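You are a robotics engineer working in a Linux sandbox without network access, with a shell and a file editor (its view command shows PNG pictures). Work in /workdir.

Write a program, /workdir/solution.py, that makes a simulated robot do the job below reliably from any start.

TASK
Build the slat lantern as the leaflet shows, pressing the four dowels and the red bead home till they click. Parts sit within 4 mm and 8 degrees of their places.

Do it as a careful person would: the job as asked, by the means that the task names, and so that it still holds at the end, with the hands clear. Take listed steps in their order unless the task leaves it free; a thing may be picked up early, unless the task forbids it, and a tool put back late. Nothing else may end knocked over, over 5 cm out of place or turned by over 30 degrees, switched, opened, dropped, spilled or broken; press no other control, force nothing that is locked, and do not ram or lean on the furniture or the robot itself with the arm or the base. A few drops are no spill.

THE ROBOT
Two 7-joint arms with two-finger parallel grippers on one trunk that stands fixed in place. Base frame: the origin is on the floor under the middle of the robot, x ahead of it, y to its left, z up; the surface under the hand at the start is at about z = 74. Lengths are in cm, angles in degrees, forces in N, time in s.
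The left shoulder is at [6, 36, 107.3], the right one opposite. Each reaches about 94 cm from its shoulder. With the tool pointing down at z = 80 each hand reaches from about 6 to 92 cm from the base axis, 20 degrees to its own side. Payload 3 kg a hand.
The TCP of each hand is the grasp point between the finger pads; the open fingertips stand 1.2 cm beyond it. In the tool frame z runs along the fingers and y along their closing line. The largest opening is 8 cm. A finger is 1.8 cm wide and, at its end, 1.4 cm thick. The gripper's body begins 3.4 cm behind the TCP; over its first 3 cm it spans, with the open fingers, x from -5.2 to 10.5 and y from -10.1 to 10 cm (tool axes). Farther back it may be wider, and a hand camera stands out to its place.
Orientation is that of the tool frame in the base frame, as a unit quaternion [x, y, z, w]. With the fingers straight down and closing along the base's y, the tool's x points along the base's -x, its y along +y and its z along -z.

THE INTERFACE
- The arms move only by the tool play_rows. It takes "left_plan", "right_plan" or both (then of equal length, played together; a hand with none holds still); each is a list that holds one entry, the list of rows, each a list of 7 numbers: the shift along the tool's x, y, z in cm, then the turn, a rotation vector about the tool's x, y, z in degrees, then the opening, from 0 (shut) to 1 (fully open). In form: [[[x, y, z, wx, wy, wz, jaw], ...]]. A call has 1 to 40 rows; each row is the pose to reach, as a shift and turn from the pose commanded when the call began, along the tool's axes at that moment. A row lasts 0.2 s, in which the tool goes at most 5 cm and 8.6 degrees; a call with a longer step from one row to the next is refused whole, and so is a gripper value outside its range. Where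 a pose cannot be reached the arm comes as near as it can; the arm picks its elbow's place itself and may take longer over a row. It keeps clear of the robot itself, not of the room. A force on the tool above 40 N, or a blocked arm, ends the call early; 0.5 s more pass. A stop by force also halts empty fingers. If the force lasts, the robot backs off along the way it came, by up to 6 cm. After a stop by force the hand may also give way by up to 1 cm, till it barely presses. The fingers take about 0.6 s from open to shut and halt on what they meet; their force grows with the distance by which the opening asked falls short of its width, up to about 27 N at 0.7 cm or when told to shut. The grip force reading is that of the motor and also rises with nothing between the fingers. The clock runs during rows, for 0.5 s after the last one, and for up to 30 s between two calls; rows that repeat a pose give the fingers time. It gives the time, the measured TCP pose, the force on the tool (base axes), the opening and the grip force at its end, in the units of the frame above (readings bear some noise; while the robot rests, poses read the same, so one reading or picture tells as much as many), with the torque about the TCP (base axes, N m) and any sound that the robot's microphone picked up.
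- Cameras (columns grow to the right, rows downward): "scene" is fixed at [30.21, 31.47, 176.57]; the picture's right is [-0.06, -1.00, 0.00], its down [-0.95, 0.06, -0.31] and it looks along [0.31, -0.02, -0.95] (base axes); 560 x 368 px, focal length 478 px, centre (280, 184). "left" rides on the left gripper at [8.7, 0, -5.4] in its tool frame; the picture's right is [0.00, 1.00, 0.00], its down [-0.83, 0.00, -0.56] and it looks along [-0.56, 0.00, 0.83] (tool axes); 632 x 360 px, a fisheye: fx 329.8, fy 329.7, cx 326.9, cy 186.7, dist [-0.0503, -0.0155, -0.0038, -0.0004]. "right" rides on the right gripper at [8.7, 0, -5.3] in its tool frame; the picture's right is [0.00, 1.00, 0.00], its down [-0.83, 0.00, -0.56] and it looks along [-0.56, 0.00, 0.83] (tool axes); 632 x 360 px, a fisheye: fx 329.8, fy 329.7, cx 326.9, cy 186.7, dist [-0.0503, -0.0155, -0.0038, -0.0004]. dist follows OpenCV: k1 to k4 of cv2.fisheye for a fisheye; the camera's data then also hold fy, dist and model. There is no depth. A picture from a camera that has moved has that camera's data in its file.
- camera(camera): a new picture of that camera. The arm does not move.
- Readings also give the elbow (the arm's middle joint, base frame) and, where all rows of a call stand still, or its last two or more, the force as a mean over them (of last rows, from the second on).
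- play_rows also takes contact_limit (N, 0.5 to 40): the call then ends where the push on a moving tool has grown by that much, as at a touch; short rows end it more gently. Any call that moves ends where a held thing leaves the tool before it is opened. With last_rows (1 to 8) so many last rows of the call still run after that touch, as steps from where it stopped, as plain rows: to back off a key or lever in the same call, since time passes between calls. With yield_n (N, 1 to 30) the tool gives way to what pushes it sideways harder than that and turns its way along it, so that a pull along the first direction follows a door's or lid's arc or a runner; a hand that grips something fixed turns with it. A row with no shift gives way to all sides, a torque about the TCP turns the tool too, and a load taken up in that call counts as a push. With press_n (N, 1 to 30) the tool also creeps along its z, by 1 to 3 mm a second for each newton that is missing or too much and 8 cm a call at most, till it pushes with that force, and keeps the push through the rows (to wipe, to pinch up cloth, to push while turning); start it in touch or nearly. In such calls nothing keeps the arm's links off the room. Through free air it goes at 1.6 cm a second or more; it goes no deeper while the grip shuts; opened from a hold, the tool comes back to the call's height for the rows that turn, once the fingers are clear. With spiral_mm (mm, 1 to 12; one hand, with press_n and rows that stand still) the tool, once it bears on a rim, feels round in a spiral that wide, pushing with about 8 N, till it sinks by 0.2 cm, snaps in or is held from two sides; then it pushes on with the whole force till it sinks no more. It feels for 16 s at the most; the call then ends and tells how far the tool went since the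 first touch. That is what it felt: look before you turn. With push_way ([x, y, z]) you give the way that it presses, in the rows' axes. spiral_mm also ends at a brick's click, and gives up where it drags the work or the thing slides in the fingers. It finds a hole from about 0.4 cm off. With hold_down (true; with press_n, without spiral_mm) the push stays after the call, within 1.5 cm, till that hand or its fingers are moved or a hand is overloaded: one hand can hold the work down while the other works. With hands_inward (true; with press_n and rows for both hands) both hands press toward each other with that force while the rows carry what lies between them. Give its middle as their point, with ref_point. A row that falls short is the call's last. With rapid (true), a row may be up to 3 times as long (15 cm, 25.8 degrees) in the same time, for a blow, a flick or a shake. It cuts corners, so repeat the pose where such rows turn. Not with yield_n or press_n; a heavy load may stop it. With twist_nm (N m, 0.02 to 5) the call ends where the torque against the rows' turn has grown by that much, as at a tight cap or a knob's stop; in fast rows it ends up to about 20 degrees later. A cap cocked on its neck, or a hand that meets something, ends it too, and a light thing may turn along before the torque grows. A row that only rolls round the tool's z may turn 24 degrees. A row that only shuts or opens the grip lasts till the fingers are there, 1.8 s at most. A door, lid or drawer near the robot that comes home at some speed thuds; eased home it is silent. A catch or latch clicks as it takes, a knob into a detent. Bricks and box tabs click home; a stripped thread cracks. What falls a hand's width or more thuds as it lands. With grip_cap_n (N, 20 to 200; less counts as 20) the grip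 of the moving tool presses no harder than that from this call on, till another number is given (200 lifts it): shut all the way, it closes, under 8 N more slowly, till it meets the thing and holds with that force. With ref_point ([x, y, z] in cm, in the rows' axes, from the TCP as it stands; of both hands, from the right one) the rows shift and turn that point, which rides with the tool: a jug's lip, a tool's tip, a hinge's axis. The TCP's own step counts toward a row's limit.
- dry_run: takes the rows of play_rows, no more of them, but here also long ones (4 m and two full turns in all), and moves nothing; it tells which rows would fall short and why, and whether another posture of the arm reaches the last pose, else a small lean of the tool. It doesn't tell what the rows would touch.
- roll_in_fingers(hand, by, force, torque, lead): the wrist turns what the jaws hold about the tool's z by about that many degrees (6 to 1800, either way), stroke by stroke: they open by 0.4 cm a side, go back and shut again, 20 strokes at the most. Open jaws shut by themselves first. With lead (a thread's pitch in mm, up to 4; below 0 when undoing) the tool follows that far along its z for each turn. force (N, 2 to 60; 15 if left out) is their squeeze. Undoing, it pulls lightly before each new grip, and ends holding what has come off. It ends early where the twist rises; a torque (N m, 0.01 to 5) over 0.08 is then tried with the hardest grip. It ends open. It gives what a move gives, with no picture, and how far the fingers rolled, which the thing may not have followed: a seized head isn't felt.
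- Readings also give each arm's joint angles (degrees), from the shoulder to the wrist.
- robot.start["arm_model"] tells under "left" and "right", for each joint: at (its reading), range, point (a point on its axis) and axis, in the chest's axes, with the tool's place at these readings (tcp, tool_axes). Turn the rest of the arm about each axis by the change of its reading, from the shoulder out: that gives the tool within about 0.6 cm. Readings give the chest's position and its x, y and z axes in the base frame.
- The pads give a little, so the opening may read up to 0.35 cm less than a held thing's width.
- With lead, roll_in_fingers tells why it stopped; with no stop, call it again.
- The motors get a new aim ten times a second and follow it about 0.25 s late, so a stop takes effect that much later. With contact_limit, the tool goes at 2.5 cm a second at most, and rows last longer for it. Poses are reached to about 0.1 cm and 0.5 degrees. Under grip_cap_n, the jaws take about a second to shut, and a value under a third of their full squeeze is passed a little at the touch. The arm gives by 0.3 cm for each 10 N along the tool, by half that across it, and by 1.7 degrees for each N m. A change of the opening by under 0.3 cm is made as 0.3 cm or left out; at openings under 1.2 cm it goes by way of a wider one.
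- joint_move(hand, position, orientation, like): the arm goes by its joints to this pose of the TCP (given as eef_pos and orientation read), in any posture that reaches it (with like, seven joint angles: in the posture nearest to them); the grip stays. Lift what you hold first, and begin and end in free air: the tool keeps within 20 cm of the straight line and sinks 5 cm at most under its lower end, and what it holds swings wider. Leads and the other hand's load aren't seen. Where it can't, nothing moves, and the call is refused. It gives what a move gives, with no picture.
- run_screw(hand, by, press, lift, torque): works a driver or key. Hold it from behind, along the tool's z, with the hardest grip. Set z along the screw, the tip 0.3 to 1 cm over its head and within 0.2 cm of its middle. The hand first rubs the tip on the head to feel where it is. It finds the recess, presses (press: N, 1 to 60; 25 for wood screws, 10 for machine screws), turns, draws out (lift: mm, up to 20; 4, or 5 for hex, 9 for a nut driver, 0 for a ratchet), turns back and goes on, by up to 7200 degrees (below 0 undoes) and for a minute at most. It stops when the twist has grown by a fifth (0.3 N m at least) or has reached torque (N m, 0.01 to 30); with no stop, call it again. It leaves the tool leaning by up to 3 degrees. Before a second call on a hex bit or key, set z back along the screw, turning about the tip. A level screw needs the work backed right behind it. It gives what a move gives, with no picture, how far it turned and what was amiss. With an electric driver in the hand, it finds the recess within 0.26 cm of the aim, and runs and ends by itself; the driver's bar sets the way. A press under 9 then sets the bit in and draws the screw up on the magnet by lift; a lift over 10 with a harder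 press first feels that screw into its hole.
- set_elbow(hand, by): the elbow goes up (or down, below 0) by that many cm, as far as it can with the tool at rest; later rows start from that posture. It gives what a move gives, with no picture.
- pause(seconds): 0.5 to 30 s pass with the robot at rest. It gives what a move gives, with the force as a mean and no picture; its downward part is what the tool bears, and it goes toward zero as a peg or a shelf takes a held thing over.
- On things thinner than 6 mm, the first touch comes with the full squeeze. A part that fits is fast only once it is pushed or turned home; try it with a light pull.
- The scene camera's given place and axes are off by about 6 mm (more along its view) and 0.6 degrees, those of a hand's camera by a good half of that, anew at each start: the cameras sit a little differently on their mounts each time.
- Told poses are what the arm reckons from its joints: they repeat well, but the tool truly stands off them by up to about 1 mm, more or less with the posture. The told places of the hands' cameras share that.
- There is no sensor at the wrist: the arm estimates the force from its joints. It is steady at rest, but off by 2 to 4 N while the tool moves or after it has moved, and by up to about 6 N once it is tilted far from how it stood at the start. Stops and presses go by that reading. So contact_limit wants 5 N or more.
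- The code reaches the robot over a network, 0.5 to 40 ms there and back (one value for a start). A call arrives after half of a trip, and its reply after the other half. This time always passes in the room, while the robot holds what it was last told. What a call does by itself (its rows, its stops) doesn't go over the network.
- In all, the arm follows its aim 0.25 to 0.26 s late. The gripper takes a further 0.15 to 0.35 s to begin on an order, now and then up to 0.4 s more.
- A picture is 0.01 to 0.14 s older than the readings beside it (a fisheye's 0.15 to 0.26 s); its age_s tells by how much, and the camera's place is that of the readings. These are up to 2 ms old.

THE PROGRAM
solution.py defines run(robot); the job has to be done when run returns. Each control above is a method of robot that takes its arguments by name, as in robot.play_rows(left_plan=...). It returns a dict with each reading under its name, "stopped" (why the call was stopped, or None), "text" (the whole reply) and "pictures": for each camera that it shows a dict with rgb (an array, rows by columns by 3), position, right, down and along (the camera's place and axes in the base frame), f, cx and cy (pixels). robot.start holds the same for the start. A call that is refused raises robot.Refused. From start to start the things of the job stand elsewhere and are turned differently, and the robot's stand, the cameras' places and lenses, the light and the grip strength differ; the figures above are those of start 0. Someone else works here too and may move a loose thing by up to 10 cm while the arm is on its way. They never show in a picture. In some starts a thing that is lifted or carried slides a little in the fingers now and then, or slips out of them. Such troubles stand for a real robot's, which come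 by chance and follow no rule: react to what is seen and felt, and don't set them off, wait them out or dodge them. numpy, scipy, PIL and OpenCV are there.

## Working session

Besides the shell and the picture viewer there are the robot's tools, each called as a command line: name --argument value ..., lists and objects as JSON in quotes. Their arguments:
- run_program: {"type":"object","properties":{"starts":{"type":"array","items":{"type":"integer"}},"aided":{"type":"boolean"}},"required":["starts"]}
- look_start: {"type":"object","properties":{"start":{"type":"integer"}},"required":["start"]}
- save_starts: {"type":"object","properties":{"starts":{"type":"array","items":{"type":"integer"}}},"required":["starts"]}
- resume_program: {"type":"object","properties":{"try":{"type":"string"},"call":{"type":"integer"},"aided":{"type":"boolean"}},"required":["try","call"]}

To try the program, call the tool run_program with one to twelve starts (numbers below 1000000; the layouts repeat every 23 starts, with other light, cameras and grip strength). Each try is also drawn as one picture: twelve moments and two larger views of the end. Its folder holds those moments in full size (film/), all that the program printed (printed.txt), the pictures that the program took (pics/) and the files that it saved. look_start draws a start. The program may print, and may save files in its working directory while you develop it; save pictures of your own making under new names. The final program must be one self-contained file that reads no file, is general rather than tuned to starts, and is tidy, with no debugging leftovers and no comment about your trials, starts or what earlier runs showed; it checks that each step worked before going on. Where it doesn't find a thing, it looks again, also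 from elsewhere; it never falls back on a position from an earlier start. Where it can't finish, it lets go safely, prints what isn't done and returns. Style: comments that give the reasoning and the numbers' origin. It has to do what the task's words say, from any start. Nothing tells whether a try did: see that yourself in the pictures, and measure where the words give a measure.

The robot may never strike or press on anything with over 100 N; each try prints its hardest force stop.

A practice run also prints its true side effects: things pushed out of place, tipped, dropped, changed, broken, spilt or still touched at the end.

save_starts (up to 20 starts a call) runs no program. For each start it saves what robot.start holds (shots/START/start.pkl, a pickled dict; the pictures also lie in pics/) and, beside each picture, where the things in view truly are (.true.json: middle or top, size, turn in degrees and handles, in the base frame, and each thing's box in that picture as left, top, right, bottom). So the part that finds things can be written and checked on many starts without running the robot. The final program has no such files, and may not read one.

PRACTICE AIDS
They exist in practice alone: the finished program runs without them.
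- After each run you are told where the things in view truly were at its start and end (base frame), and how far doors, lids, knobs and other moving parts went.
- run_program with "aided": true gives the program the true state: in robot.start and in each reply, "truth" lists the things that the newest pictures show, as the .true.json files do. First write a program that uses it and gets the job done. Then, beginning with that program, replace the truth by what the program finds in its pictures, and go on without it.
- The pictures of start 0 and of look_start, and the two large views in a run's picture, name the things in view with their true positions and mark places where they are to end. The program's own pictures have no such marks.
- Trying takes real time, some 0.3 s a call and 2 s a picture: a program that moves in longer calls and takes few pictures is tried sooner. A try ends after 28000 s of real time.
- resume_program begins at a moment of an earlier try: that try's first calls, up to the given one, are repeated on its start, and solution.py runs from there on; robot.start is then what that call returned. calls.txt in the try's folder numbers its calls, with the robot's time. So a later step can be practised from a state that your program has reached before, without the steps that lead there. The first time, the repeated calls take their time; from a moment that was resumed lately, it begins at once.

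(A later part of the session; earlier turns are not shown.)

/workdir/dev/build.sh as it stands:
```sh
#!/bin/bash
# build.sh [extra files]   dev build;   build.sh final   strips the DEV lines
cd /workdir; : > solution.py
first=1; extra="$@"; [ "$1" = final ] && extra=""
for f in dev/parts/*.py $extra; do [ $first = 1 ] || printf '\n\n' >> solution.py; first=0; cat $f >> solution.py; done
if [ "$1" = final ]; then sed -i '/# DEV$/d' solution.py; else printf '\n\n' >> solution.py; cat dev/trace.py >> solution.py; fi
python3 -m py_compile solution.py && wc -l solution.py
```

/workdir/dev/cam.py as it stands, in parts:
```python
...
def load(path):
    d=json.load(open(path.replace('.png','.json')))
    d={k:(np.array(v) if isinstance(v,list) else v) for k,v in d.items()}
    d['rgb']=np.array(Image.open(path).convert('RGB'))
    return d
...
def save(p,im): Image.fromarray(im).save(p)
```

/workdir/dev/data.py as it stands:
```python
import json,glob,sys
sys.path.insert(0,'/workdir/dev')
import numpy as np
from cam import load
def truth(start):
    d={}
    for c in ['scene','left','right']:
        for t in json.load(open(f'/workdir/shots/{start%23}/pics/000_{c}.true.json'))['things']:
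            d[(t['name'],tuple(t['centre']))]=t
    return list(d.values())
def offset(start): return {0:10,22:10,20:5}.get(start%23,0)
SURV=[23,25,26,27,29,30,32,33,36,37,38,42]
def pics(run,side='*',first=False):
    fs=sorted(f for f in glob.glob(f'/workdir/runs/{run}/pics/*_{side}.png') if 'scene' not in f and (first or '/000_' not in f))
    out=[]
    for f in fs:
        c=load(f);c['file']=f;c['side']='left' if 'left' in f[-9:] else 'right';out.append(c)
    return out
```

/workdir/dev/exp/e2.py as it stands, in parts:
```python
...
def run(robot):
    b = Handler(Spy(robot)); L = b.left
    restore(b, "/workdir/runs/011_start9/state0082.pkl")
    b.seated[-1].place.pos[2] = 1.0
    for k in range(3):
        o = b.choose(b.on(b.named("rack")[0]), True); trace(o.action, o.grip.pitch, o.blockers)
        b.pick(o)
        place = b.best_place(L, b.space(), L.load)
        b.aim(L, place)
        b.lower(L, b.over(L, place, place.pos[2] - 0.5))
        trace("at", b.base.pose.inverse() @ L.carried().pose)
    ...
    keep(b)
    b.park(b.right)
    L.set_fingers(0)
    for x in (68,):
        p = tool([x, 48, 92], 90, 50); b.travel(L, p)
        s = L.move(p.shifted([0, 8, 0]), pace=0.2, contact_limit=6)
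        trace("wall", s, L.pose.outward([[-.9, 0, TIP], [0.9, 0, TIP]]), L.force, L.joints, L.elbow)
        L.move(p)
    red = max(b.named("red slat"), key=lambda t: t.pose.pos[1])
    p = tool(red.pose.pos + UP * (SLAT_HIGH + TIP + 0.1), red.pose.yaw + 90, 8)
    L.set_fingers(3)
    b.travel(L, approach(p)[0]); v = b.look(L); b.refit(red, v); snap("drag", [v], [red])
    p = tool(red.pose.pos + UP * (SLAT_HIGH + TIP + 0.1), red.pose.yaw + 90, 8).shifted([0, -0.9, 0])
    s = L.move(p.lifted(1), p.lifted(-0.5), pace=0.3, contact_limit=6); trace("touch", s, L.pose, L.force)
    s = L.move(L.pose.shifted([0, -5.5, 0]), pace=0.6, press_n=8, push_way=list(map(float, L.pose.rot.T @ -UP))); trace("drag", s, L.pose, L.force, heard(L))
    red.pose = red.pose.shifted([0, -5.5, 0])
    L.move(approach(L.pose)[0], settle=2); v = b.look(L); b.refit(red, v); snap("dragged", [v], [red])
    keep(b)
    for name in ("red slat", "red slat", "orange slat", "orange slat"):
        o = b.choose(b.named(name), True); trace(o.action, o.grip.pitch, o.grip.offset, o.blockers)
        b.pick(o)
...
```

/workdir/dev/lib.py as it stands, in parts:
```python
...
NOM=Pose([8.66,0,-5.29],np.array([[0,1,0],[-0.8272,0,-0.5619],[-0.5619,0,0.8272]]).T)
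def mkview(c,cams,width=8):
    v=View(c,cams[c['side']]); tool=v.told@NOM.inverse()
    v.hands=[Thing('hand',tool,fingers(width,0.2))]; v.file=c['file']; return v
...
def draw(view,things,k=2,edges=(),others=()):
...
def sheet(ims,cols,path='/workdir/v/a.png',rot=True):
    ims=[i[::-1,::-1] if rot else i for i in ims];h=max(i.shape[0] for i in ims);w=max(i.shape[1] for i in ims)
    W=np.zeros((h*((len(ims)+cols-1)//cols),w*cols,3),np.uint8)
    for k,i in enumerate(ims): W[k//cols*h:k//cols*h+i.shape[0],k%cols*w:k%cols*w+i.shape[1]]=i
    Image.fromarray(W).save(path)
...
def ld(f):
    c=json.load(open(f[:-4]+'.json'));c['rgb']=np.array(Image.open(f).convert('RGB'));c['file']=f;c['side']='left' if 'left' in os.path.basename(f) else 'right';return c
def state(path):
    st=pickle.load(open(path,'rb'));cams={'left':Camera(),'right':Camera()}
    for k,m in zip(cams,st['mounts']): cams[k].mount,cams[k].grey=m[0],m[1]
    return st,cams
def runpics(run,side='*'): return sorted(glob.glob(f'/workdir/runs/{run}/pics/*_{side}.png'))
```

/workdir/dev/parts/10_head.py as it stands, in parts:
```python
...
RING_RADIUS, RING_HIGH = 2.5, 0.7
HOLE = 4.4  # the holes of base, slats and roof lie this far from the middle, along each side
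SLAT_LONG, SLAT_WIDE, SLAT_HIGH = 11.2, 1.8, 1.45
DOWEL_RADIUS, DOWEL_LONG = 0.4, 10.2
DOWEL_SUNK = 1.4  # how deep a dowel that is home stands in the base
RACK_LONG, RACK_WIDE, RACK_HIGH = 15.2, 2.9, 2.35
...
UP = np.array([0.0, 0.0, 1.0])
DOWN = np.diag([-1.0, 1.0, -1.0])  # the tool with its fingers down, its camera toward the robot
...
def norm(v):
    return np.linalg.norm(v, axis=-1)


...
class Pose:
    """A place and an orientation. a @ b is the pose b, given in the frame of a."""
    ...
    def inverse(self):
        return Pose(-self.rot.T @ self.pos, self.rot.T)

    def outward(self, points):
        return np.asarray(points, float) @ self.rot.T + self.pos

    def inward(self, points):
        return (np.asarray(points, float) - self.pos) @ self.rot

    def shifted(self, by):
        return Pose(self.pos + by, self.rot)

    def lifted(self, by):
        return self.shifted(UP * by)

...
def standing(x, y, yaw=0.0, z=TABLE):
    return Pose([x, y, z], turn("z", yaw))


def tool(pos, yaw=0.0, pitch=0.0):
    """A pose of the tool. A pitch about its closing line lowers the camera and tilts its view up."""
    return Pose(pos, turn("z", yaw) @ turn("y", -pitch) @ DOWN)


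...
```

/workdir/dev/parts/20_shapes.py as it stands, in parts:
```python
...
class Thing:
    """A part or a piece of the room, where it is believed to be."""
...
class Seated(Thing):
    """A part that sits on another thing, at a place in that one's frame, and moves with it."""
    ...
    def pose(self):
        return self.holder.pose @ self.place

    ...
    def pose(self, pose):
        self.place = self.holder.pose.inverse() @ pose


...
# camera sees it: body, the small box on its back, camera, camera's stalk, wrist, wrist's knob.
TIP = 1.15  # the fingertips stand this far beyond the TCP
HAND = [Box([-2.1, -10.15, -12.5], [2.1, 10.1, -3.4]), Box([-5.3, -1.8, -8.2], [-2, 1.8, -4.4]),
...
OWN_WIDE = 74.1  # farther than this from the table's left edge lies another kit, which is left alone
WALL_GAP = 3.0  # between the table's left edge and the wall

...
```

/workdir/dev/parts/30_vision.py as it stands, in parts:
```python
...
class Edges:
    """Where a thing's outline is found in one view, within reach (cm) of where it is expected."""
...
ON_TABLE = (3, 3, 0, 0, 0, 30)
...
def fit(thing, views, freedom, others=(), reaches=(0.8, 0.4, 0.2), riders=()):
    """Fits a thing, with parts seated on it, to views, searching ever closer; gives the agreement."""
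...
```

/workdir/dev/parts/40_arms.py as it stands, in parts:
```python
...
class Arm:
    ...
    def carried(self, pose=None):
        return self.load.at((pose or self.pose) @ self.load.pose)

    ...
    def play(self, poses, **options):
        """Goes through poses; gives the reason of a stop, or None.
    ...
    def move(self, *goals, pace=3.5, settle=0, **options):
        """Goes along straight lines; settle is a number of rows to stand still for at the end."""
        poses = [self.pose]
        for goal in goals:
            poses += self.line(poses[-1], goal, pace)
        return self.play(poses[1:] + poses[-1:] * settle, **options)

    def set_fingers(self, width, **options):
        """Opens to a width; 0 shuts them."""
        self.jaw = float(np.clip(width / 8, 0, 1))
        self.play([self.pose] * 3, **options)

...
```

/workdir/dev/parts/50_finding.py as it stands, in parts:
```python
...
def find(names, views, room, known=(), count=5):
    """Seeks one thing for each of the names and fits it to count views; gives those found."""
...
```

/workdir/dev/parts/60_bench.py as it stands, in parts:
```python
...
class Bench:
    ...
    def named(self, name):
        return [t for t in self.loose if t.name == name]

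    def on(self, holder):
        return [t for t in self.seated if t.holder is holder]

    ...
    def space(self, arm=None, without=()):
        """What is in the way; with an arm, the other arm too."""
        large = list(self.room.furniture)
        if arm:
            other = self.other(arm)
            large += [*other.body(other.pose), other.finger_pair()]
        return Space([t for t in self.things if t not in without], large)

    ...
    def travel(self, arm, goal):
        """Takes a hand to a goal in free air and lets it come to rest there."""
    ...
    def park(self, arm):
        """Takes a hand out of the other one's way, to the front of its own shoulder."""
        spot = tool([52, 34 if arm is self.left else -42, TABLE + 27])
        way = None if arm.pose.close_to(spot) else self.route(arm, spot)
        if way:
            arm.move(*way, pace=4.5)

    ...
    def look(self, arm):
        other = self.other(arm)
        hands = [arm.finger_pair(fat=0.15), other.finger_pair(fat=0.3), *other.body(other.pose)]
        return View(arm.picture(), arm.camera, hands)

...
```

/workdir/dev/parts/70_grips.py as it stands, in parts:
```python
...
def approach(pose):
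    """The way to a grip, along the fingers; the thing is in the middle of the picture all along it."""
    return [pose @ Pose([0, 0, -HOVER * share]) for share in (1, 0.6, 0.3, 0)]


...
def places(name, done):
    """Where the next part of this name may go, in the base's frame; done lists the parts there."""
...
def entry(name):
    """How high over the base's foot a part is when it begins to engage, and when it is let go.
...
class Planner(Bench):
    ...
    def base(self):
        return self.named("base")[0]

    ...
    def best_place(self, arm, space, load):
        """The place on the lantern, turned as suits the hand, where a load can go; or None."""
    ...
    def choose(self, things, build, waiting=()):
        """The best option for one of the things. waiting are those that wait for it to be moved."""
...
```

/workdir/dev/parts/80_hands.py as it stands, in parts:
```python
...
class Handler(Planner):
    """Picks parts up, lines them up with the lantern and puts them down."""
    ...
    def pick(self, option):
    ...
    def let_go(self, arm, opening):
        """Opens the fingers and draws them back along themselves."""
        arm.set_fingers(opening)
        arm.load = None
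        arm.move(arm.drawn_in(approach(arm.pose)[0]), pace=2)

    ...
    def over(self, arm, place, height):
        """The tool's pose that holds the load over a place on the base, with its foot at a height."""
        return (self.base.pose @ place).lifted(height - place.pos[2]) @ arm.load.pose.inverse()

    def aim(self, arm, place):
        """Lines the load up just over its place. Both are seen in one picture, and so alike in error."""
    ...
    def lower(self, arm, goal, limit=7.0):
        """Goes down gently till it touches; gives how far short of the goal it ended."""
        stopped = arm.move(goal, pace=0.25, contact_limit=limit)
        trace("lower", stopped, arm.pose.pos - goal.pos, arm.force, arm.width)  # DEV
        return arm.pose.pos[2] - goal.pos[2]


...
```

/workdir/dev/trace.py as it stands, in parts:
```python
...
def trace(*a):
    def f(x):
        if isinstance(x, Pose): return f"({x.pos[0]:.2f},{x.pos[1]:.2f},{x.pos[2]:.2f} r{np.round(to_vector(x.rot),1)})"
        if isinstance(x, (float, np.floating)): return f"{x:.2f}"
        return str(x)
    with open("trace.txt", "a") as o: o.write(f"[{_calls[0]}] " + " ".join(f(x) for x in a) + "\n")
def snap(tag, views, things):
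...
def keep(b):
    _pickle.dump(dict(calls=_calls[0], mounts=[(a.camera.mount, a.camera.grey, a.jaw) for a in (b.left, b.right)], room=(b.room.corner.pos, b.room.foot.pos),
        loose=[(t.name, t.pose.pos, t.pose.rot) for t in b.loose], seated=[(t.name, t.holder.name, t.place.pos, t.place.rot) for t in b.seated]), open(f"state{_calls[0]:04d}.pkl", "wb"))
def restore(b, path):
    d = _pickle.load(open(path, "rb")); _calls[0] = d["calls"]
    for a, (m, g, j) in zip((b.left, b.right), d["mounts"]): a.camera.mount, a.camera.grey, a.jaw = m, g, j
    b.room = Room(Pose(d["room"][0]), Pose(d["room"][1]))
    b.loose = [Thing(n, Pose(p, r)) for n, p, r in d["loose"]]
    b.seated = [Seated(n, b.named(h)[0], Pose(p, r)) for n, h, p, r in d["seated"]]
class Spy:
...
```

```bash
cd /workdir && sed 's/; the commanded pose now.*got//; s/the force on the tool changed by as much as was asked/touch/' runs/012_start9/trace.txt | cut -c1-420; ls runs/012_start9/*.jpg | xargs -n1 basename | tr '\n' ' '
```

```text
[82] build 20 set()
[86] refit rack 0.76 [-0.03  0.02  0.  ] -0.06
[87] down None [ 0.   -0.02  0.  ] [ 1.3 -0.6 -0.7] [ 23.5  63.4   8.8  60.5 -11.2  36.8   4.9]
[88] gripped dowel 0.80 [ 2.3 -1.4 -2.1] (2.92,0.00,8.50 r[   0.  -160.1    0.1])
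[89] lifted None 0.80 [ 2.8 -2.6 -3.2]
[93] refit base 0.66 [-0.09  0.02  0.  ] -0.73
[94] register 0.86 [ 0.46 -0.39 -0.08 -0.59 -0.53  0.36]
[94] load dowel 0.75 (-0.08,-0.08,-0.11 r[ 0.  -0.4  0. ])
[94] aim [ 0.06 -0.02  0.17] [ 0.32  0.39 -0.46]
[96] lower stopped in row 8 (left hand): touch [-0.03 -0.02  1.6 ] [ 2.6 -1.9 -0.3] 0.80
[96] at (4.39,4.41,2.10 r[  0.1  -0.1 -14.9])
[97] press 30 (4.73,4.31,0.90 r[ -0.1  -0.6 -15. ]) [ 0.  -1.  27.4] (['snap'], [])
[99] build 28 set()
[103] refit rack 0.77 [0.01 0.   0.  ] 0.04
[104] down None [ 0.08 -0.08  0.  ] [ 1.6 -0.7 -1.6] [ 26.8  65.7   7.1  59.6 -11.   27.2   5.5]
[105] gripped dowel 0.79 [ 3.1 -1.3 -1.9] (4.16,0.00,8.03 r[   0. -152.    0.])
[106] lifted None 0.70 [ 3.2 -1.6 -3. ]
[110] refit base 0.79 [ 0.22 -0.01  0.  ] 0.70
[111] register 0.80 [-0.13 -0.45 -0.3  -0.44  0.05 -0.31]
[111] load dowel 0.84 (-0.05,-0.04,-0.49 r[ 0.2  0.7 -0. ])
[111] aim [0.21 0.05 0.58] [-0.15 -0.43  0.69]
[113] refit base 0.74 [-0.02  0.02  0.  ] -0.10
[114] register 0.79 [-0.05 -0.44 -0.27 -0.45  0.01 -0.25]
[114] load dowel 0.84 (-0.02,-0.03,-0.02 r[0.1 0.  0. ])
[114] aim [-0.02  0.06  0.01] [ 0.18 -0.03  0.19]
[116] lower stopped in row 9 (left hand): touch [ 0.01 -0.03  1.3 ] [ 2.4 -1.3 -0.2] 0.70
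[116] at (-4.39,-4.41,1.80 r[  0.1   0.  -14.9])
[117] press 30 (-4.35,-4.35,0.90 r[  1.1   0.6 -15.1]) [ 3.1 -1.2 -1.5] (['snap'], ['the left tool went since the first touch: [0.09, -0.12, -0.85]', 'stops so far: 1, the hardest at 40 N', 'stopped in row 8 (left hand): it sank and bears again, or is held from two sides; the commanded pose is now the measured one'])
[119] build 36 set()
[123] refit rack 0.84 [-0.03  0.01  0.  ] 0.49
[124] down None [-0.07 -0.04  0.08] [ 2.7 -0.2 -2. ] [ 30.   69.5   5.4  56.1 -11.5  18.8   7.3]
[125] gripped dowel 0.74 [ 3.3  0.2 -1.9] (5.12,0.00,7.58 r[   0.  -144.1    0. ])
[126] lifted None 0.74 [ 4.2 -2.  -3.3]
[130] refit base 0.69 [ 0.02 -0.02  0.  ] -0.89
[131] register 0.86 [ 0.74 -0.25 -0.25 -0.46 -1.01  0.49]
[131] load dowel 0.83 (-0.14,-0.07,-0.11 r[ 0.1  0.5 -0. ])
[131] aim [0.19 0.1  0.17] [-0.03 -0.37 -0.84]
[133] lower stopped in row 8 (left hand): touch [-0.02 -0.    1.64] [ 3.  -2.9  0.2] 0.73
[133] at (-4.43,4.33,2.14 r[ -0.4  -0.  -15.1])
[134] press 30 (-4.20,4.17,0.87 r[ -0.8  -0.9 -15.1]) [-1.  -3.4 30. ] (['snap'], ['stops so far: 1, the hardest at 40 N'])
[140] wall stopped in row 31 (left hand): touch [[68.02 54.93 91.97]
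 [68.02 53.78 90.59]] [-0.1 -2.7  0.8] [ 49.9  52.6 -63.6 111.6  -7.7  37.7  95.3] [ 29.3   19.8  123.61]
[144] refit red slat 1.00 [-0.03 -0.08  0.  ] -0.14
[145] touch stopped in row 26 (left hand): touch (74.58,46.85,76.71 r[-123.9  122.3    8.7]) [ 1.4 -0.5  2. ]
[146] drag None (74.55,41.69,75.33 r[-123.7  122.1    9.1]) [2.9 8.7 6.7] ([], ['stops so far: 1, the hardest at 40 N'])
[148] refit red slat 0.00 [0. 0. 0.] 0.00
[148] build 0 0 set()
[151] refit red slat 0.00 [0. 0. 0.] 0.00
s0086_pick_dowel.jpg s0094_aim_dowel.jpg s0103_pick_dowel.jpg s0111_aim_dowel.jpg s0114_aim_dowel.jpg s0123_pick_dowel.jpg s0131_aim_dowel.jpg s0144_drag.jpg s0148_dragged.jpg s0151_pick_red_slat.jpg 
```

```bash
cd /workdir && ls runs/012_start9/*.pkl && sed -i 's/^WALL_GAP = 3.0 /WALL_GAP = 3.15 /' dev/parts/20_shapes.py && python3 - <<'E'
s=open('dev/exp/e2.py').read()
a=s.index('    restore(b');b=s.index('    red = max')
s=s[:a]+'    restore(b, "/workdir/runs/012_start9/state0136.pkl")\n    b.park(b.right)\n'+s[b:]
s=s.replace("red.pose.yaw + 90, 8).shifted([0, -0.9, 0])","red.pose.yaw + 90, 0)").replace("red.pose.yaw + 90, 8)","red.pose.yaw + 90, 0)")
open('dev/exp/e2.py','w').write(s)
E
dev/build.sh dev/exp/e2.py
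```

```text
runs/012_start9/state0136.pkl
runs/012_start9/state0148.pkl
1521 solution.py
```

resume_program --try "012_start9" --call 136

```text
start 9: the program crashed; ended at 275 s after 11 calls; force stops 2, the hardest at 48 N; side effects: none; picture: runs/013_start9/film.png
truly, at the start (base frame, cm): lantern base middle [74.8, 14.6, 75.5], turned -89.0 degrees; battery tea light middle [73.4, -2.5, 75.7], turned 155.0 degrees; cut bottle shade middle [55.1, 21.6, 77.3], turned -91.0 degrees; red slat middle [60.4, 38.3, 74.7], turned 155.0 degrees; red slat middle [74.7, 47.9, 74.7], turned 1.0 degrees; orange slat middle [62.7, 28.3, 74.7], turned -5.0 degrees; orange slat middle [74.8, 32.7, 74.7], turned 3.0 degrees; yellow slat middle [60.0, 44.2, 74.7], turned 0.0 degrees; yellow slat middle [76.0, 37.5, 74.7], turned 0.0 degrees; green slat middle [60.7, 5.5, 74.7], turned 8.0 degrees; green slat middle [89.3, 42.7, 74.7], turned 168.0 degrees; blue slat middle [61.7, 32.6, 74.7], turned 2.0 degrees; blue slat middle [72.5, 24.0, 74.7], turned -3.0 degrees; lantern roof middle [63.8, -14.9, 75.8], turned -93.0 degrees; dowel middle [79.5, -0.5, 79.5], turned 180.0 degrees; dowel middle [79.5, -4.5, 79.5], turned 180.0 degrees
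truly, at the end (base frame, cm): lantern base middle [74.8, 14.6, 75.5], turned -89.0 degrees; battery tea light middle [74.9, 14.5, 78.1], turned 171.0 degrees; cut bottle shade middle [74.8, 14.5, 79.7], turned -91.0 degrees; red slat middle [60.4, 38.3, 74.7], turned 155.0 degrees; red slat middle [74.9, 44.7, 74.7], turned 2.0 degrees; orange slat middle [62.7, 28.3, 74.7], turned -5.0 degrees; orange slat middle [74.8, 32.7, 74.7], turned 3.0 degrees; yellow slat middle [60.0, 44.2, 74.7], turned 0.0 degrees; yellow slat middle [76.0, 37.5, 74.7], turned 0.0 degrees; green slat middle [60.7, 5.5, 74.7], turned 8.0 degrees; green slat middle [89.3, 42.7, 74.7], turned 168.0 degrees; blue slat middle [61.7, 32.6, 74.7], turned 2.0 degrees; blue slat middle [72.5, 24.0, 74.7], turned -3.0 degrees; lantern roof middle [63.8, -14.9, 75.8], turned -93.0 degrees; dowel middle [79.2, 10.3, 80.1], turned -167.0 degrees; dowel middle [79.1, 19.0, 80.1], turned -166.0 degrees
Traceback (most recent call last):
  File "solution.py", line 1469, in run
    b.pick(o)
    ~~~~~~^^^
  File "solution.py", line 1358, in pick
    self.come_to(option)
    ~~~~~~~~~~~~^^^^^^^^
  File "solution.py", line 1348, in come_to
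    raise Trouble(f"the {thing.name} isn't where it was")
<run_path>.Trouble: the red slat isn't where it was
```

```bash
cd /workdir && cat > dev/tr.sh <<'E'
#!/bin/bash
# tr.sh RUN [grep pattern]
sed 's/; the commanded pose now.*got//; s/the force on the tool changed by as much as was asked/touch/; s/stopped in row \([0-9]*\) (\(left\|right\) hand):/stop@\1/' /workdir/runs/$1*/trace.txt | grep -E "${2:-.}" | cut -c1-${3:-260}
E
chmod +x dev/tr.sh; dev/tr.sh 013; ls runs/013_start9/*.jpg | xargs -n1 basename | tr '\n' ' '
```

```text
[140] refit red slat 1.00 [-0.02 -0.14  0.  ] -0.16
[141] touch stop@26 touch (74.56,47.73,76.72 r[-127.8  126.4    0.2]) [ 2.5 -1.  -0.7]
[142] drag stop@9 the force on the tool passed its limit at 48 N (the readings are from after the stop); the commanded pose is now the measured one (74.73,44.11,76.70 r[-127.7  126.6    0.2]) [ 1.5 -1.1  0.3] ([], ['stops so far: 2, the hardest at 48 N', 'stop
[144] refit red slat 0.00 [0. 0. 0.] 0.00
[144] build 0 0 set()
[147] refit red slat 0.00 [0. 0. 0.] 0.00
s0140_drag.jpg s0144_dragged.jpg s0147_pick_red_slat.jpg 
```

```bash
cd /workdir && grep -A34 '^\[142\]' runs/013_start9/replies.txt | grep -v "right\|chest" | cut -c1-250; cd runs/013_start9; python3 -c "
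from PIL import Image
f=['s0140_drag.jpg','s0144_dragged.jpg']
W=Image.new('RGB',(1896,540));W.paste(Image.open(f[0]),(0,0));W.paste(Image.open(f[1]),(948,0));W.resize((1422,405),Image.LANCZOS).save('/workdir/v/a.png')"; ls film; tail -12 calls.txt
```

```text
[142] play_rows {'press_n': 8, 'push_way': [0.0042351223074114635, 0.0014383811710103177, 0.9999899973492974]}
time_s: 267.9
left_eef_pos: [74.73, 44.11, 76.7]
left_orientation: [0.71, -0.704, -0.001, -0.002]
left_wrist_force: [1.5, -1.1, 0.3]
left_ft_torque: [0.16, 0.17, -0.04]
left_width: 3.04
left_finger_force: 0.4
left_joint angles: [0.7, 49.9, -8.5, 90.5, 9.7, 40.2, 78.3]
left_elbow: [35.41, 36.89, 121.41]
left joints allow a turn about the tool's z of: [320.0, -60.0]
stops so far: 2, the hardest at 48 N
stopped in row 9 (left hand): the force on the tool passed its limit at 48 N (the readings are from after the stop); the commanded pose is now the measured one
[143] play_rows {}
time_s: 269.4
left_eef_pos: [74.72, 44.07, 83.2]
left_orientation: [0.711, -0.703, 0.0, -0.002]
left_wrist_force: [1.6, -0.5, -2.6]
left_mean force: [1.46, -0.45, -2.88]
left_ft_torque: [0.11, 0.22, -0.05]
left_width: 3.04
left_finger_force: 0.0
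left_joint angles: [1.6, 42.7, -9.6, 92.7, 8.9, 45.2, 78.8]
left_elbow: [33.38, 36.6, 124.99]
00_137s.png
01_147s.png
02_159s.png
03_168s.png
04_181s.png
05_191s.png
06_202s.png
07_217s.png
08_233s.png
09_247s.png
10_266s.png
11_275s.png
136 248.3 s play_rows
137 252.8 s play_rows
138 254.1 s play_rows
139 259.7 s play_rows
140 259.7 s camera
141 265.6 s play_rows
142 267.9 s play_rows
143 269.4 s play_rows
144 269.4 s camera
145 271.1 s play_rows
146 275.3 s play_rows
147 275.3 s camera
```

View /workdir/v/a.png

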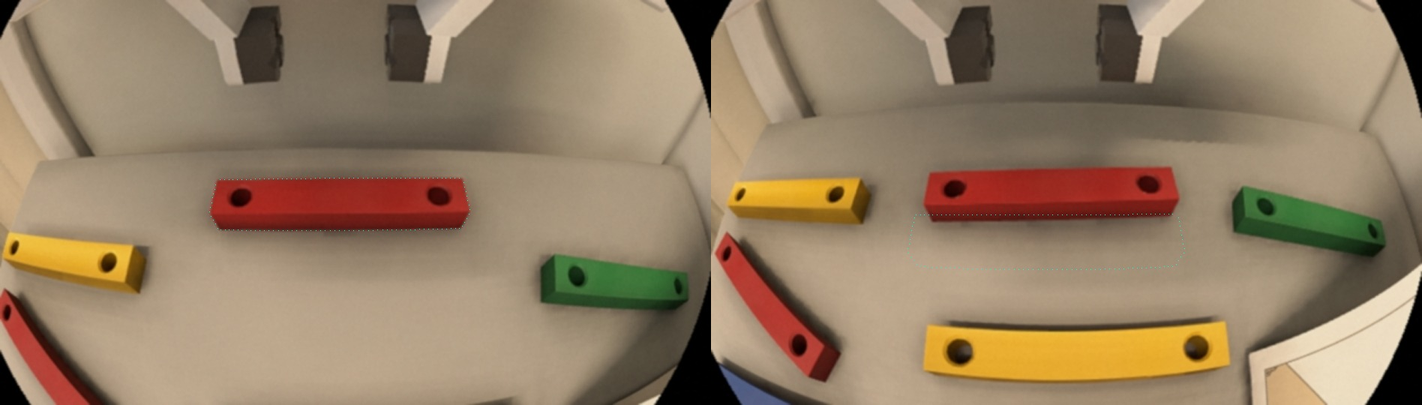

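```bash
cd /workdir && sed -i 's/^TIP = 1.15 /TIP = 1.2 /' dev/parts/20_shapes.py && cat > dev/exp/e3.py <<'E'
def heard(a): return re.findall(r"heard: (.*)", a.text)
def run(robot):
    b = Handler(Spy(robot)); L = b.left
    restore(b, "/workdir/runs/012_start9/state0136.pkl")
    b.park(b.right)
    red = max(b.named("red slat"), key=lambda t: t.pose.pos[1])
    def again():
        v = b.look(L); rest = [t for t in b.loose if t is not red]
        f = find(["red slat"], [v], b.room, rest); trace("now", [t.pose.pos for t in f], f[0].pose.yaw); red.pose = f[0].pose
    def at(back=0): return tool(red.pose.pos + UP * (SLAT_HIGH + TIP) + [0, back, 0], 90, 0)
    L.set_fingers(3)
    b.travel(L, approach(at())[0]); again()
    for deep, back, way, kw in ((.1, 0, -1, {}), (.2, 0, 1, {}), (.15, .6, -1, {}), (0, -.6, 1, dict(press_n=4)), (.15, 0.3, -1.5, {})):
        p = at(back)
        L.move(p.lifted(.6), pace=2, settle=2); f0 = L.force
        s = L.move(p.lifted(-0.5), pace=0.1, contact_limit=5); trace("touch", s, L.pose.pos - p.pos, L.force - f0)
        p = L.pose.lifted(-deep)
        s = L.move(p, p.shifted([0, 2 * way, 0]), pace=0.4, **kw); trace("drag", deep, back, kw, s, L.pose.pos - p.pos, L.force - f0)
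        snap("mid", [b.look(L)], [])
        p = L.pose.lifted(-.03)
        s = L.move(p.shifted([0, 2 * way, 0]), pace=0.4, **kw); trace("drag", s, L.pose.pos - p.pos, L.force - f0)
        L.move(approach(L.pose)[0], settle=2); again()
    keep(b)
    for name in ("red slat", "red slat", "orange slat", "orange slat"):
        o = b.choose(b.named(name), True); trace(o.action, o.grip.pitch, o.grip.offset, o.blockers)
        b.pick(o)
        place = b.best_place(L, b.space(), L.load)
        b.aim(L, place)
        short = b.lower(L, b.over(L, place, entry(name)[1]))
        trace("at", b.base.pose.inverse() @ L.carried().pose)
        snap("in", [b.look(L)], [L.carried()])
        if short > 0.5: return
        b.seated.append(Seated(name, b.base, place))
        L.set_fingers(2.6); trace(heard(L))
        b.let_go(L, 2.6); L.play([L.pose] * 2)
        snap("out", [b.look(L)], b.on(b.base))
        keep(b)
E
dev/build.sh dev/exp/e3.py
```

```text
1529 solution.py
```

resume_program --try "012_start9" --call 136

```text
start 9: the program ran to its end; ended at 413 s after 98 calls; force stops 0; side effects: ln slat3 is still touched; picture: runs/014_start9/film.png
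truly, at the start (base frame, cm): lantern base middle [74.8, 14.6, 75.5], turned -89.0 degrees; battery tea light middle [73.4, -2.5, 75.7], turned 155.0 degrees; cut bottle shade middle [55.1, 21.6, 77.3], turned -91.0 degrees; red slat middle [60.4, 38.3, 74.7], turned 155.0 degrees; red slat middle [74.7, 47.9, 74.7], turned 1.0 degrees; orange slat middle [62.7, 28.3, 74.7], turned -5.0 degrees; orange slat middle [74.8, 32.7, 74.7], turned 3.0 degrees; yellow slat middle [60.0, 44.2, 74.7], turned 0.0 degrees; yellow slat middle [76.0, 37.5, 74.7], turned 0.0 degrees; green slat middle [60.7, 5.5, 74.7], turned 8.0 degrees; green slat middle [89.3, 42.7, 74.7], turned 168.0 degrees; blue slat middle [61.7, 32.6, 74.7], turned 2.0 degrees; blue slat middle [72.5, 24.0, 74.7], turned -3.0 degrees; lantern roof middle [63.8, -14.9, 75.8], turned -93.0 degrees; dowel middle [79.5, -0.5, 79.5], turned 180.0 degrees; dowel middle [79.5, -4.5, 79.5], turned 180.0 degrees
truly, at the end (base frame, cm): lantern base middle [74.8, 14.6, 75.5], turned -89.0 degrees; battery tea light middle [74.9, 14.5, 78.1], turned 171.0 degrees; cut bottle shade middle [74.8, 14.5, 79.7], turned -91.0 degrees; red slat middle [74.8, 18.9, 77.2], turned -178.0 degrees; red slat middle [74.9, 10.3, 77.2], turned 1.0 degrees; orange slat middle [79.3, 14.6, 78.7], turned -89.0 degrees; orange slat middle [70.7, 14.2, 85.8], turned -88.0 degrees; yellow slat middle [76.0, 37.5, 74.7], turned 0.0 degrees; green slat middle [60.7, 5.5, 74.7], turned 8.0 degrees; green slat middle [89.3, 42.7, 74.7], turned 168.0 degrees; blue slat middle [61.7, 32.6, 74.7], turned 2.0 degrees; blue slat middle [72.5, 24.0, 74.7], turned -3.0 degrees; lantern roof middle [63.8, -14.9, 75.8], turned -93.0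 degrees; dowel middle [79.3, 10.4, 80.1], turned -167.0 degrees; dowel middle [79.1, 19.0, 80.1], turned -166.0 degrees; dowel middle [70.7, 10.2, 80.1], turned -163.0 degrees
```

```bash
cd /workdir && dev/tr.sh 014; ls runs/014_start9/*.jpg | xargs -n1 basename | tr '\n' ' '
```

```text
[140] now [array([74.55, 47.7 , 74.  ])] 0.58
[142] touch stop@11 touch [ 0.   -0.02  0.07] [1.  0.3 0.2]
[143] drag 0.10 0 {} None [ 0.01 -2.01  0.08] [0.7 4.  2. ]
[145] drag None [ 0.   -1.97  0.05] [1.6 2.9 1.9]
[147] now [array([74.51, 44.25, 74.  ])] 0.59
[149] touch stop@10 touch [ 0.08 -0.    0.05] [-1.   0.3 -0.2]
[150] drag 0.20 0 {} None [0.02 1.95 0.21] [-1.2 -3.   3.3]
[152] drag None [0.   2.   0.04] [-1.8 -3.4  3.2]
[154] now [array([74.54, 47.82, 74.  ])] 0.66
[156] touch stop@11 touch [ 0.08 -0.03  0.06] [-0.7  2.8 -1.2]
[157] drag 0.15 0.60 {} None [-0.07 -1.86  0.14] [-0.6  4.2  1.2]
[159] drag None [ 0.04 -2.09  0.04] [-0.2  4.   2.5]
[161] now [array([74.53, 44.24, 74.  ])] 0.63
[163] touch stop@9 touch [0.02 0.   0.07] [-1.2 -2.   1.5]
[164] drag 0 -0.60 {'press_n': 4} None [0.06 1.84 0.  ] [ 0.9 -5.2  4.3]
[166] drag None [0.01 2.05 0.03] [ 1.1 -5.8  2.7]
[168] now [array([74.58, 47.86, 74.  ])] 0.44
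[170] touch stop@11 touch [0.07 0.03 0.07] [-1.1 -0.1 -0.1]
[171] drag 0.15 0.30 {} None [ 0.03 -2.91  0.15] [-1.7  2.   2.5]
[173] drag None [-0.05 -2.99  0.02] [-2.1  3.3  2.2]
[175] now [array([74.64, 42.53, 74.  ])] 0.45
[175] build 0 0 set()
[178] refit red slat 1.00 [-0.    0.05  0.  ] 0.08
[179] down None [ 0.04 -0.01 -0.01] [ 3.6 -0.3  0.5] [-9.4 50.8  4.5 90.5 -5.7 38.9 -1.5]
[180] gripped red slat 1.74 [3.4 0.3 1.7] (0.04,0.00,1.49 r[   0.1 -180.    -0.2])
[181] lifted None 1.74 [ 3.  -0.7 -3. ]
[183] refit base 0.77 [0.14 0.04 0.  ] 0.77
[183] load red slat 1.00 (0.04,-0.06,-0.00 r[0.  0.3 0. ])
[183] aim [0.12 0.07 0.01] [ 0.07 -0.18  0.9 ]
[185] lower None [ 0.02  0.02 -0.02] [ 2.2 -0.8  1.1] 1.75
[185] at (0.02,-4.39,8.98 r[-0.1  0.1  0. ])
[187] []
[191] build 0 0 set()
[194] refit red slat 1.00 [0.03 0.   0.  ] 0.09
[195] down None [-0.01 -0.05  0.05] [ 1.9 -1.2 -0.3] [ -9.   33.4   5.7 125.8  -9.1  21.2 -20.6]
[196] gripped red slat 1.74 [ 1.8 -1.3 -0.4] (0.00,0.00,1.55 r[-179.9    0.5   -0.2])
[197] lifted None 1.74 [ 2.8 -0.2 -3.2]
[199] refit base 0.61 [-0.1   0.01  0.  ] 1.27
[199] load red slat 0.95 (0.05,0.07,-0.03 r[ 0.1 -0.4 -0.1])
[199] aim [-0.15  0.03  0.04] [-0.02 -0.15  1.6 ]
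[201] lower None [-0.01 -0.04 -0.05] [ 2.9 -1.8  0.3] 1.74
[201] at (-0.01,4.36,8.95 r[  -0.2    0.  -179.8])
[203] []
[207] build 0 0 set()
[210] refit orange slat 1.00 [0.   0.03 0.  ] 0.02
[211] down None [-0.   -0.01  0.01] [ 2.6  0.  -1.2] [  1.2  36.3   5.9 119.9  -8.2  24.2   8. ]
[212] gripped orange slat 1.74 [ 2.7 -0.1 -1.2] (-0.00,0.00,1.51 r[179.9  -0.3   0.2])
[213] lifted None 1.74 [ 2.7 -1.  -2.6]
[215] refit base 0.53 [-0.07 -0.23  0.  ] -0.58
[215] load orange slat 0.94 (-0.22,0.02,0.03 r[-0.2  0.5 -0. ])
[215] aim [-0.08 -0.15 -0.05] [ 0.58  0.29 -0.76]
[217] lower None [-0.02 -0.02  0.  ] [0.8 1.2 0.7] 1.74
[217] at (4.38,-0.02,9.00 r[ 0.2  0.1 90. ])
[219] []
[223] build 0 0 set()
[226] refit orange slat 1.00 [-0.02  0.05  0.  ] 0.03
[227] down None [-0.08  0.   -0.02] [ 1.5 -0.1 -1.9] [-0.3 50.3  3.5 91.5 -4.2 38.1  7.8]
[228] gripped orange slat 1.74 [ 1.3 -0.2 -1.3] (-0.07,0.00,1.48 r[   0.  -179.8    0.2])
[229] lifted None 1.74 [ 1.8 -0.2 -3.2]
[231] refit base 0.53 [ 0.24 -0.12  0.  ] 0.02
[231] load orange slat 1.00 (0.19,-0.03,-0.03 r[-0.3 -0.6 -0.1])
[231] aim [ 0.3  -0.01 -0.16] [ 0.82  0.01 -0.13]
[233] lower stop@7 touch [0.01 0.01 2.06] [ 2.8 -0.1 -1.6] 1.74
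[233] at (-4.39,0.02,11.06 r[  0.2   0.4 -90.1])
s0144_mid.jpg s0151_mid.jpg s0158_mid.jpg s0165_mid.jpg s0172_mid.jpg s0178_pick_red_slat.jpg s0183_aim_red_slat.jpg s0186_in.jpg s0191_out.jpg s0194_pick_red_slat.jpg s0199_aim_red_slat.jpg s0202_in.jpg s0207_out.jpg s0210_pick_orange_slat.jpg s0215_aim_orange_slat.jpg s0218_in.jpg s0223_out.jpg s0226_pick_orange_slat.jpg s0231_aim_orange_slat.jpg s0234_in.jpg 
```

```bash
cd /workdir/runs/014_start9; python3 -c "
from PIL import Image
f=['s0183_aim_red_slat.jpg','s0207_out.jpg','s0215_aim_orange_slat.jpg','s0231_aim_orange_slat.jpg']
W=Image.new('RGB',(1896,1080))
for i,n in enumerate(f): W.paste(Image.open(n),(i%2*948,i//2*540))
W.resize((1580,900),Image.LANCZOS).save('/workdir/v/a.png')"; python3 -c "
import json
for t in json.load(open('/workdir/shots/9/pics/000_scene.true.json'))['things'][:16]: print({k:v for k,v in t.items() if k!='box'})" | cut -c1-170 | awk 'NR<=4||NR>=13'
```

```text
{'name': 'lantern base', 'centre': [74.8, 14.6, 75.5], 'size': [12.8, 12.8, 3.1], 'yaw': -89.0, 'tilt': 0, 'foot_top_z': [74.0, 77.1]}
{'name': 'battery tea light', 'centre': [73.4, -2.5, 75.7], 'size': [3.8, 3.8, 3.5], 'yaw': 155.0, 'tilt': 0, 'foot_top_z': [74.0, 77.5]}
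{'name': 'cut bottle shade', 'centre': [55.1, 21.6, 77.3], 'size': [5.9, 5.9, 6.6], 'yaw': -91.0, 'tilt': 0, 'foot_top_z': [74.0, 80.6]}
{'name': 'red slat', 'centre': [60.4, 38.3, 74.7], 'size': [11.2, 1.8, 1.5], 'yaw': 155.0, 'tilt': 0, 'foot_top_z': [74.0, 75.5]}
{'name': 'blue slat', 'centre': [72.5, 24.0, 74.7], 'size': [11.2, 1.8, 1.5], 'yaw': -3.0, 'tilt': 0, 'foot_top_z': [74.0, 75.5]}
{'name': 'lantern roof', 'centre': [63.8, -14.9, 75.8], 'size': [11.2, 11.2, 3.6], 'yaw': -93.0, 'tilt': 0, 'foot_top_z': [74.0, 77.6]}
{'name': 'dowel', 'centre': [79.5, -0.5, 79.5], 'size': [0.8, 0.8, 10.2], 'yaw': 180.0, 'tilt': 0, 'foot_top_z': [74.4, 84.6]}
{'name': 'dowel', 'centre': [79.5, -4.5, 79.5], 'size': [0.8, 0.8, 10.2], 'yaw': 180.0, 'tilt': 0, 'foot_top_z': [74.4, 84.6]}
```

View /workdir/v/a.png

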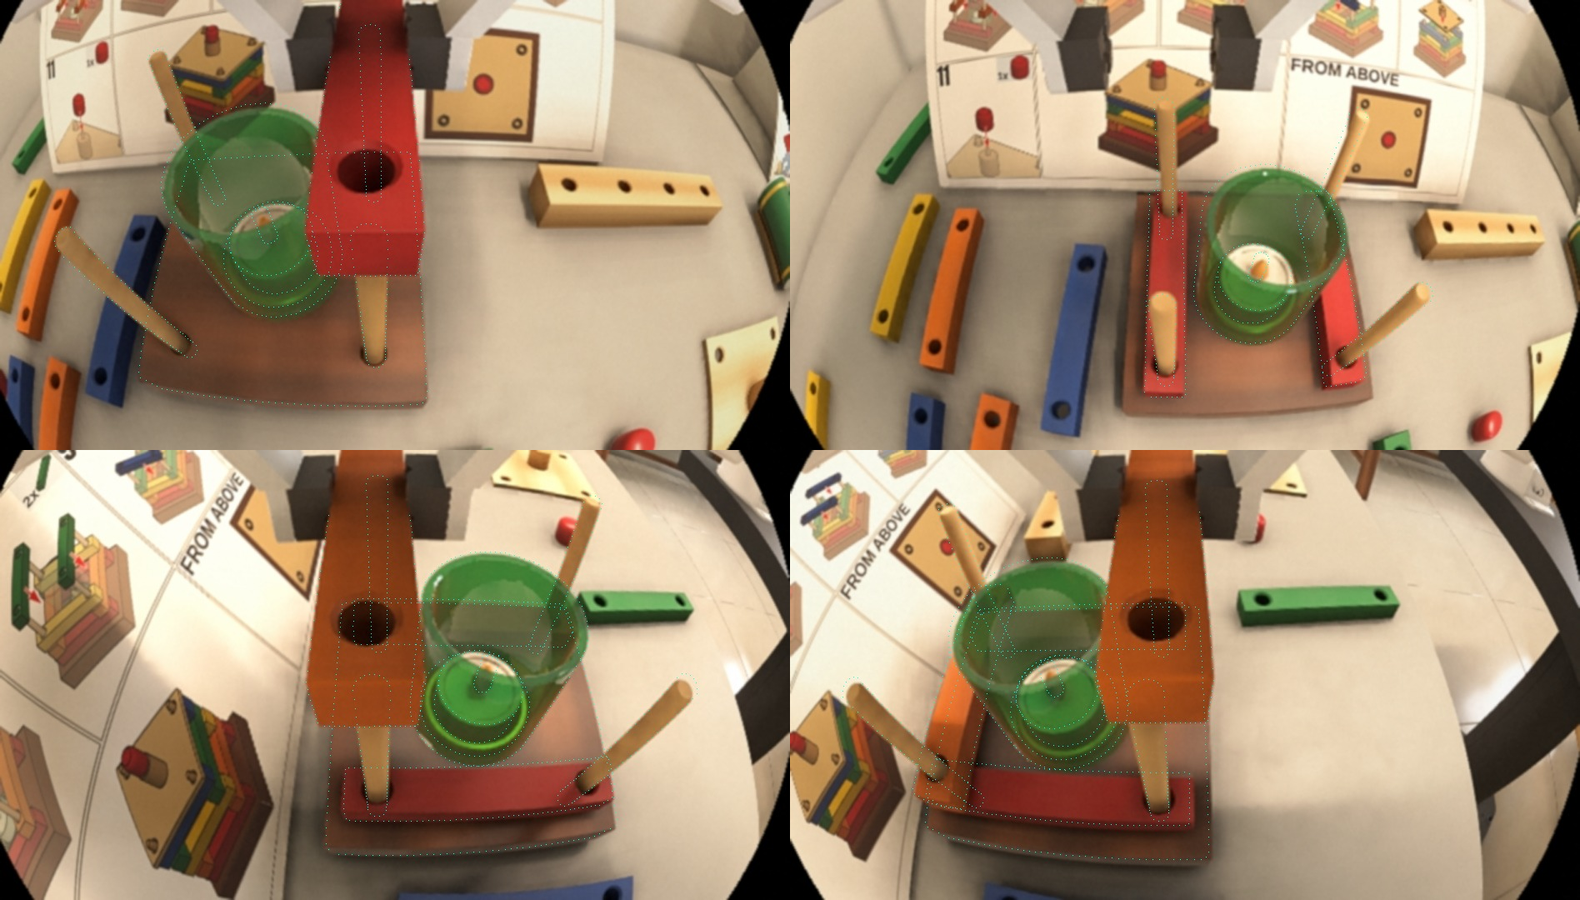

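```bash
cd /workdir && sed -i 's/SLAT_LONG, SLAT_WIDE, SLAT_HIGH = 11.2, 1.8, 1.45/SLAT_LONG, SLAT_WIDE, SLAT_HIGH = 11.2, 1.8, 1.5/' dev/parts/10_head.py && cat > /tmp/a.py <<'E'
exec(open('/workdir/dev/lib.py').read())
st,cams=state('/workdir/runs/012_start9/state0136.pkl')
F=runpics('014_start9','left')
V=[mkview(ld(f),cams,2.6) for f in F]
idx=[i for i,v in enumerate(V) if norm((v.told@NOM.inverse()).pos[:2]-[74.8,14.6])<6]
print([(i,os.path.basename(F[i]),(V[i].told@NOM.inverse()).pos.round(1)) for i in idx])
base=Thing('base',standing(74.76,14.5,1.2))
ds=[Thing('dowel',base.pose@standing(x,y,0,1.0)) for x in(-4.3,4.3) for y in (-4.3,4.3)]
shade=Thing('shade',base.pose.lifted(2.4))
U=[V[i] for i in idx]
for v in U:
    T=v.told@NOM.inverse()
    if T.pos[2]<89: v.hands.append(Thing('red slat',T@Pose([0,0,1.5],DOWN)))
print(fit(base,U,ON_TABLE,[shade]+ds),base.pose.pos,base.pose.yaw)
for d in ds:
    a=fit(d,U,(1,1,1,2,2,0),[base,shade]+ds);print(round(a,2),base.pose.inward(d.pose.outward([0,0,1.4])),base.pose.inward(d.pose.outward([0,0,10.2])))
E
python3 /tmp/a.py
```

```text
[(12, '222_left.png', array([74.9, 10.1, 87.5])), (13, '225_left.png', array([75. , 10.2, 84.5])), (14, '230_left.png', array([75. , 10.1, 91. ])), (16, '239_left.png', array([74.9, 18.9, 87.5])), (17, '242_left.png', array([74.7, 18.9, 84.5])), (18, '247_left.png', array([74.7, 19. , 91. ])), (20, '256_left.png', array([79.3, 14.7, 87.5])), (21, '259_left.png', array([79.2, 14.6, 84.5])), (22, '265_left.png', array([79.1, 14.5, 90.9])), (24, '274_left.png', array([70.3, 14.3, 87.7])), (25, '277_left.png', array([70.6, 14.3, 86.6]))]
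0.5438265786993403 [74.786 14.523 74.   ] 0.7980666015165052
0.84 [-4.351 -4.308  2.253] [-4.161 -4.409 11.05 ]
0.85 [-4.332  4.281  2.301] [-4.23   4.336 11.1  ]
0.4 [ 4.325 -4.355  2.313] [ 4.461 -4.326 11.112]
0.72 [4.305 4.32  2.319] [ 4.36   4.328 11.119]
```

```bash
cd /workdir && sed -i 's/^HOLE = 4.4 /HOLE = 4.3 /; s/^DOWEL_SUNK = 1.4 /DOWEL_SUNK = 1.45 /' dev/parts/10_head.py && cat > /tmp/a.py <<'E'
exec(open('/workdir/dev/lib.py').read())
st,cams=state('/workdir/runs/012_start9/state0136.pkl')
F=runpics('014_start9','left')
ims=[]
for i,n in ((12,0),(13,0),(14,1),(16,1),(17,1),(18,2),(20,2),(21,2),(22,3),(24,3),(25,3)):
    v=mkview(ld(F[i]),cams,2.6)
    base=Thing('base',standing(74.8,14.55,1.2))
    S=[Seated('dowel',base,p) for p in places('dowel',[])]+[Seated('shade',base,Pose([0,0,2.4]))]
    S+=[Seated(c,base,p) for c in ('red slat','orange slat') for p in places(c,[])][:n]
    T=v.told@NOM.inverse()
    if T.pos[2]<89: v.hands.append(Thing('red slat',T@Pose([0,0,1.5],DOWN)))
    out=[]
    for riders in (S[:4],S[:4]+S[5:]):
      for fr in (ON_TABLE,(.1,.1,0,0,0,.3)):
        base.pose=standing(74.8,14.55,1.2)
        a=fit(base,[v],fr,[base]+S,(.6,.3,.2),riders);out.append(f'{a:.2f} {base.pose.pos[0]:.2f} {base.pose.pos[1]:.2f} {base.pose.yaw:4.1f}')
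    print(i,' | '.join(out))
    if i in(16,20,22,24): ims.append(draw(v,[base]+S[:4]+S[5:],1,[Edges(t,v,.2,[base]+S) for t in [base]+S[:4]],[base]+S))
sheet(ims,2)
E
python3 /tmp/a.py
```

```text
12 0.75 74.79 14.52  0.9 | 0.75 74.79 14.52  0.9 | 0.75 74.79 14.52  0.9 | 0.75 74.79 14.52  0.9
13 0.91 74.78 14.50  0.9 | 0.91 74.78 14.50  0.9 | 0.91 74.78 14.50  0.9 | 0.91 74.78 14.50  0.9
14 0.82 74.80 14.49  1.0 | 0.82 74.80 14.49  1.0 | 0.85 74.80 14.50  0.9 | 0.84 74.80 14.50  0.9
16 0.71 74.78 14.58  1.0 | 0.71 74.77 14.58  1.0 | 0.66 74.77 14.57  0.9 | 0.66 74.77 14.57  0.9
17 0.73 74.76 14.53  1.0 | 0.73 74.76 14.53  1.0 | 0.74 74.76 14.52  1.0 | 0.74 74.76 14.52  1.0
18 0.73 74.78 14.55  0.9 | 0.73 74.78 14.55  0.9 | 0.79 74.78 14.56  0.8 | 0.79 74.78 14.56  0.9
20 0.61 74.88 14.58  1.8 | 0.61 74.87 14.58  1.7 | 0.65 74.86 14.55  1.4 | 0.65 74.85 14.55  1.4
21 0.66 74.88 14.59  1.7 | 0.66 74.88 14.59  1.6 | 0.71 74.86 14.57  1.2 | 0.71 74.86 14.57  1.2
22 0.56 74.86 14.55  1.3 | 0.56 74.86 14.55  1.3 | 0.56 74.89 14.55  1.3 | 0.56 74.89 14.55  1.3
24 0.46 75.01 14.38  2.7 | 0.46 75.00 14.38  2.6 | 0.71 74.86 14.53  1.2 | 0.71 74.86 14.53  1.2
25 0.55 74.83 14.53  0.7 | 0.54 74.83 14.53  0.7 | 0.71 74.87 14.49  1.0 | 0.72 74.86 14.49  1.0
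```

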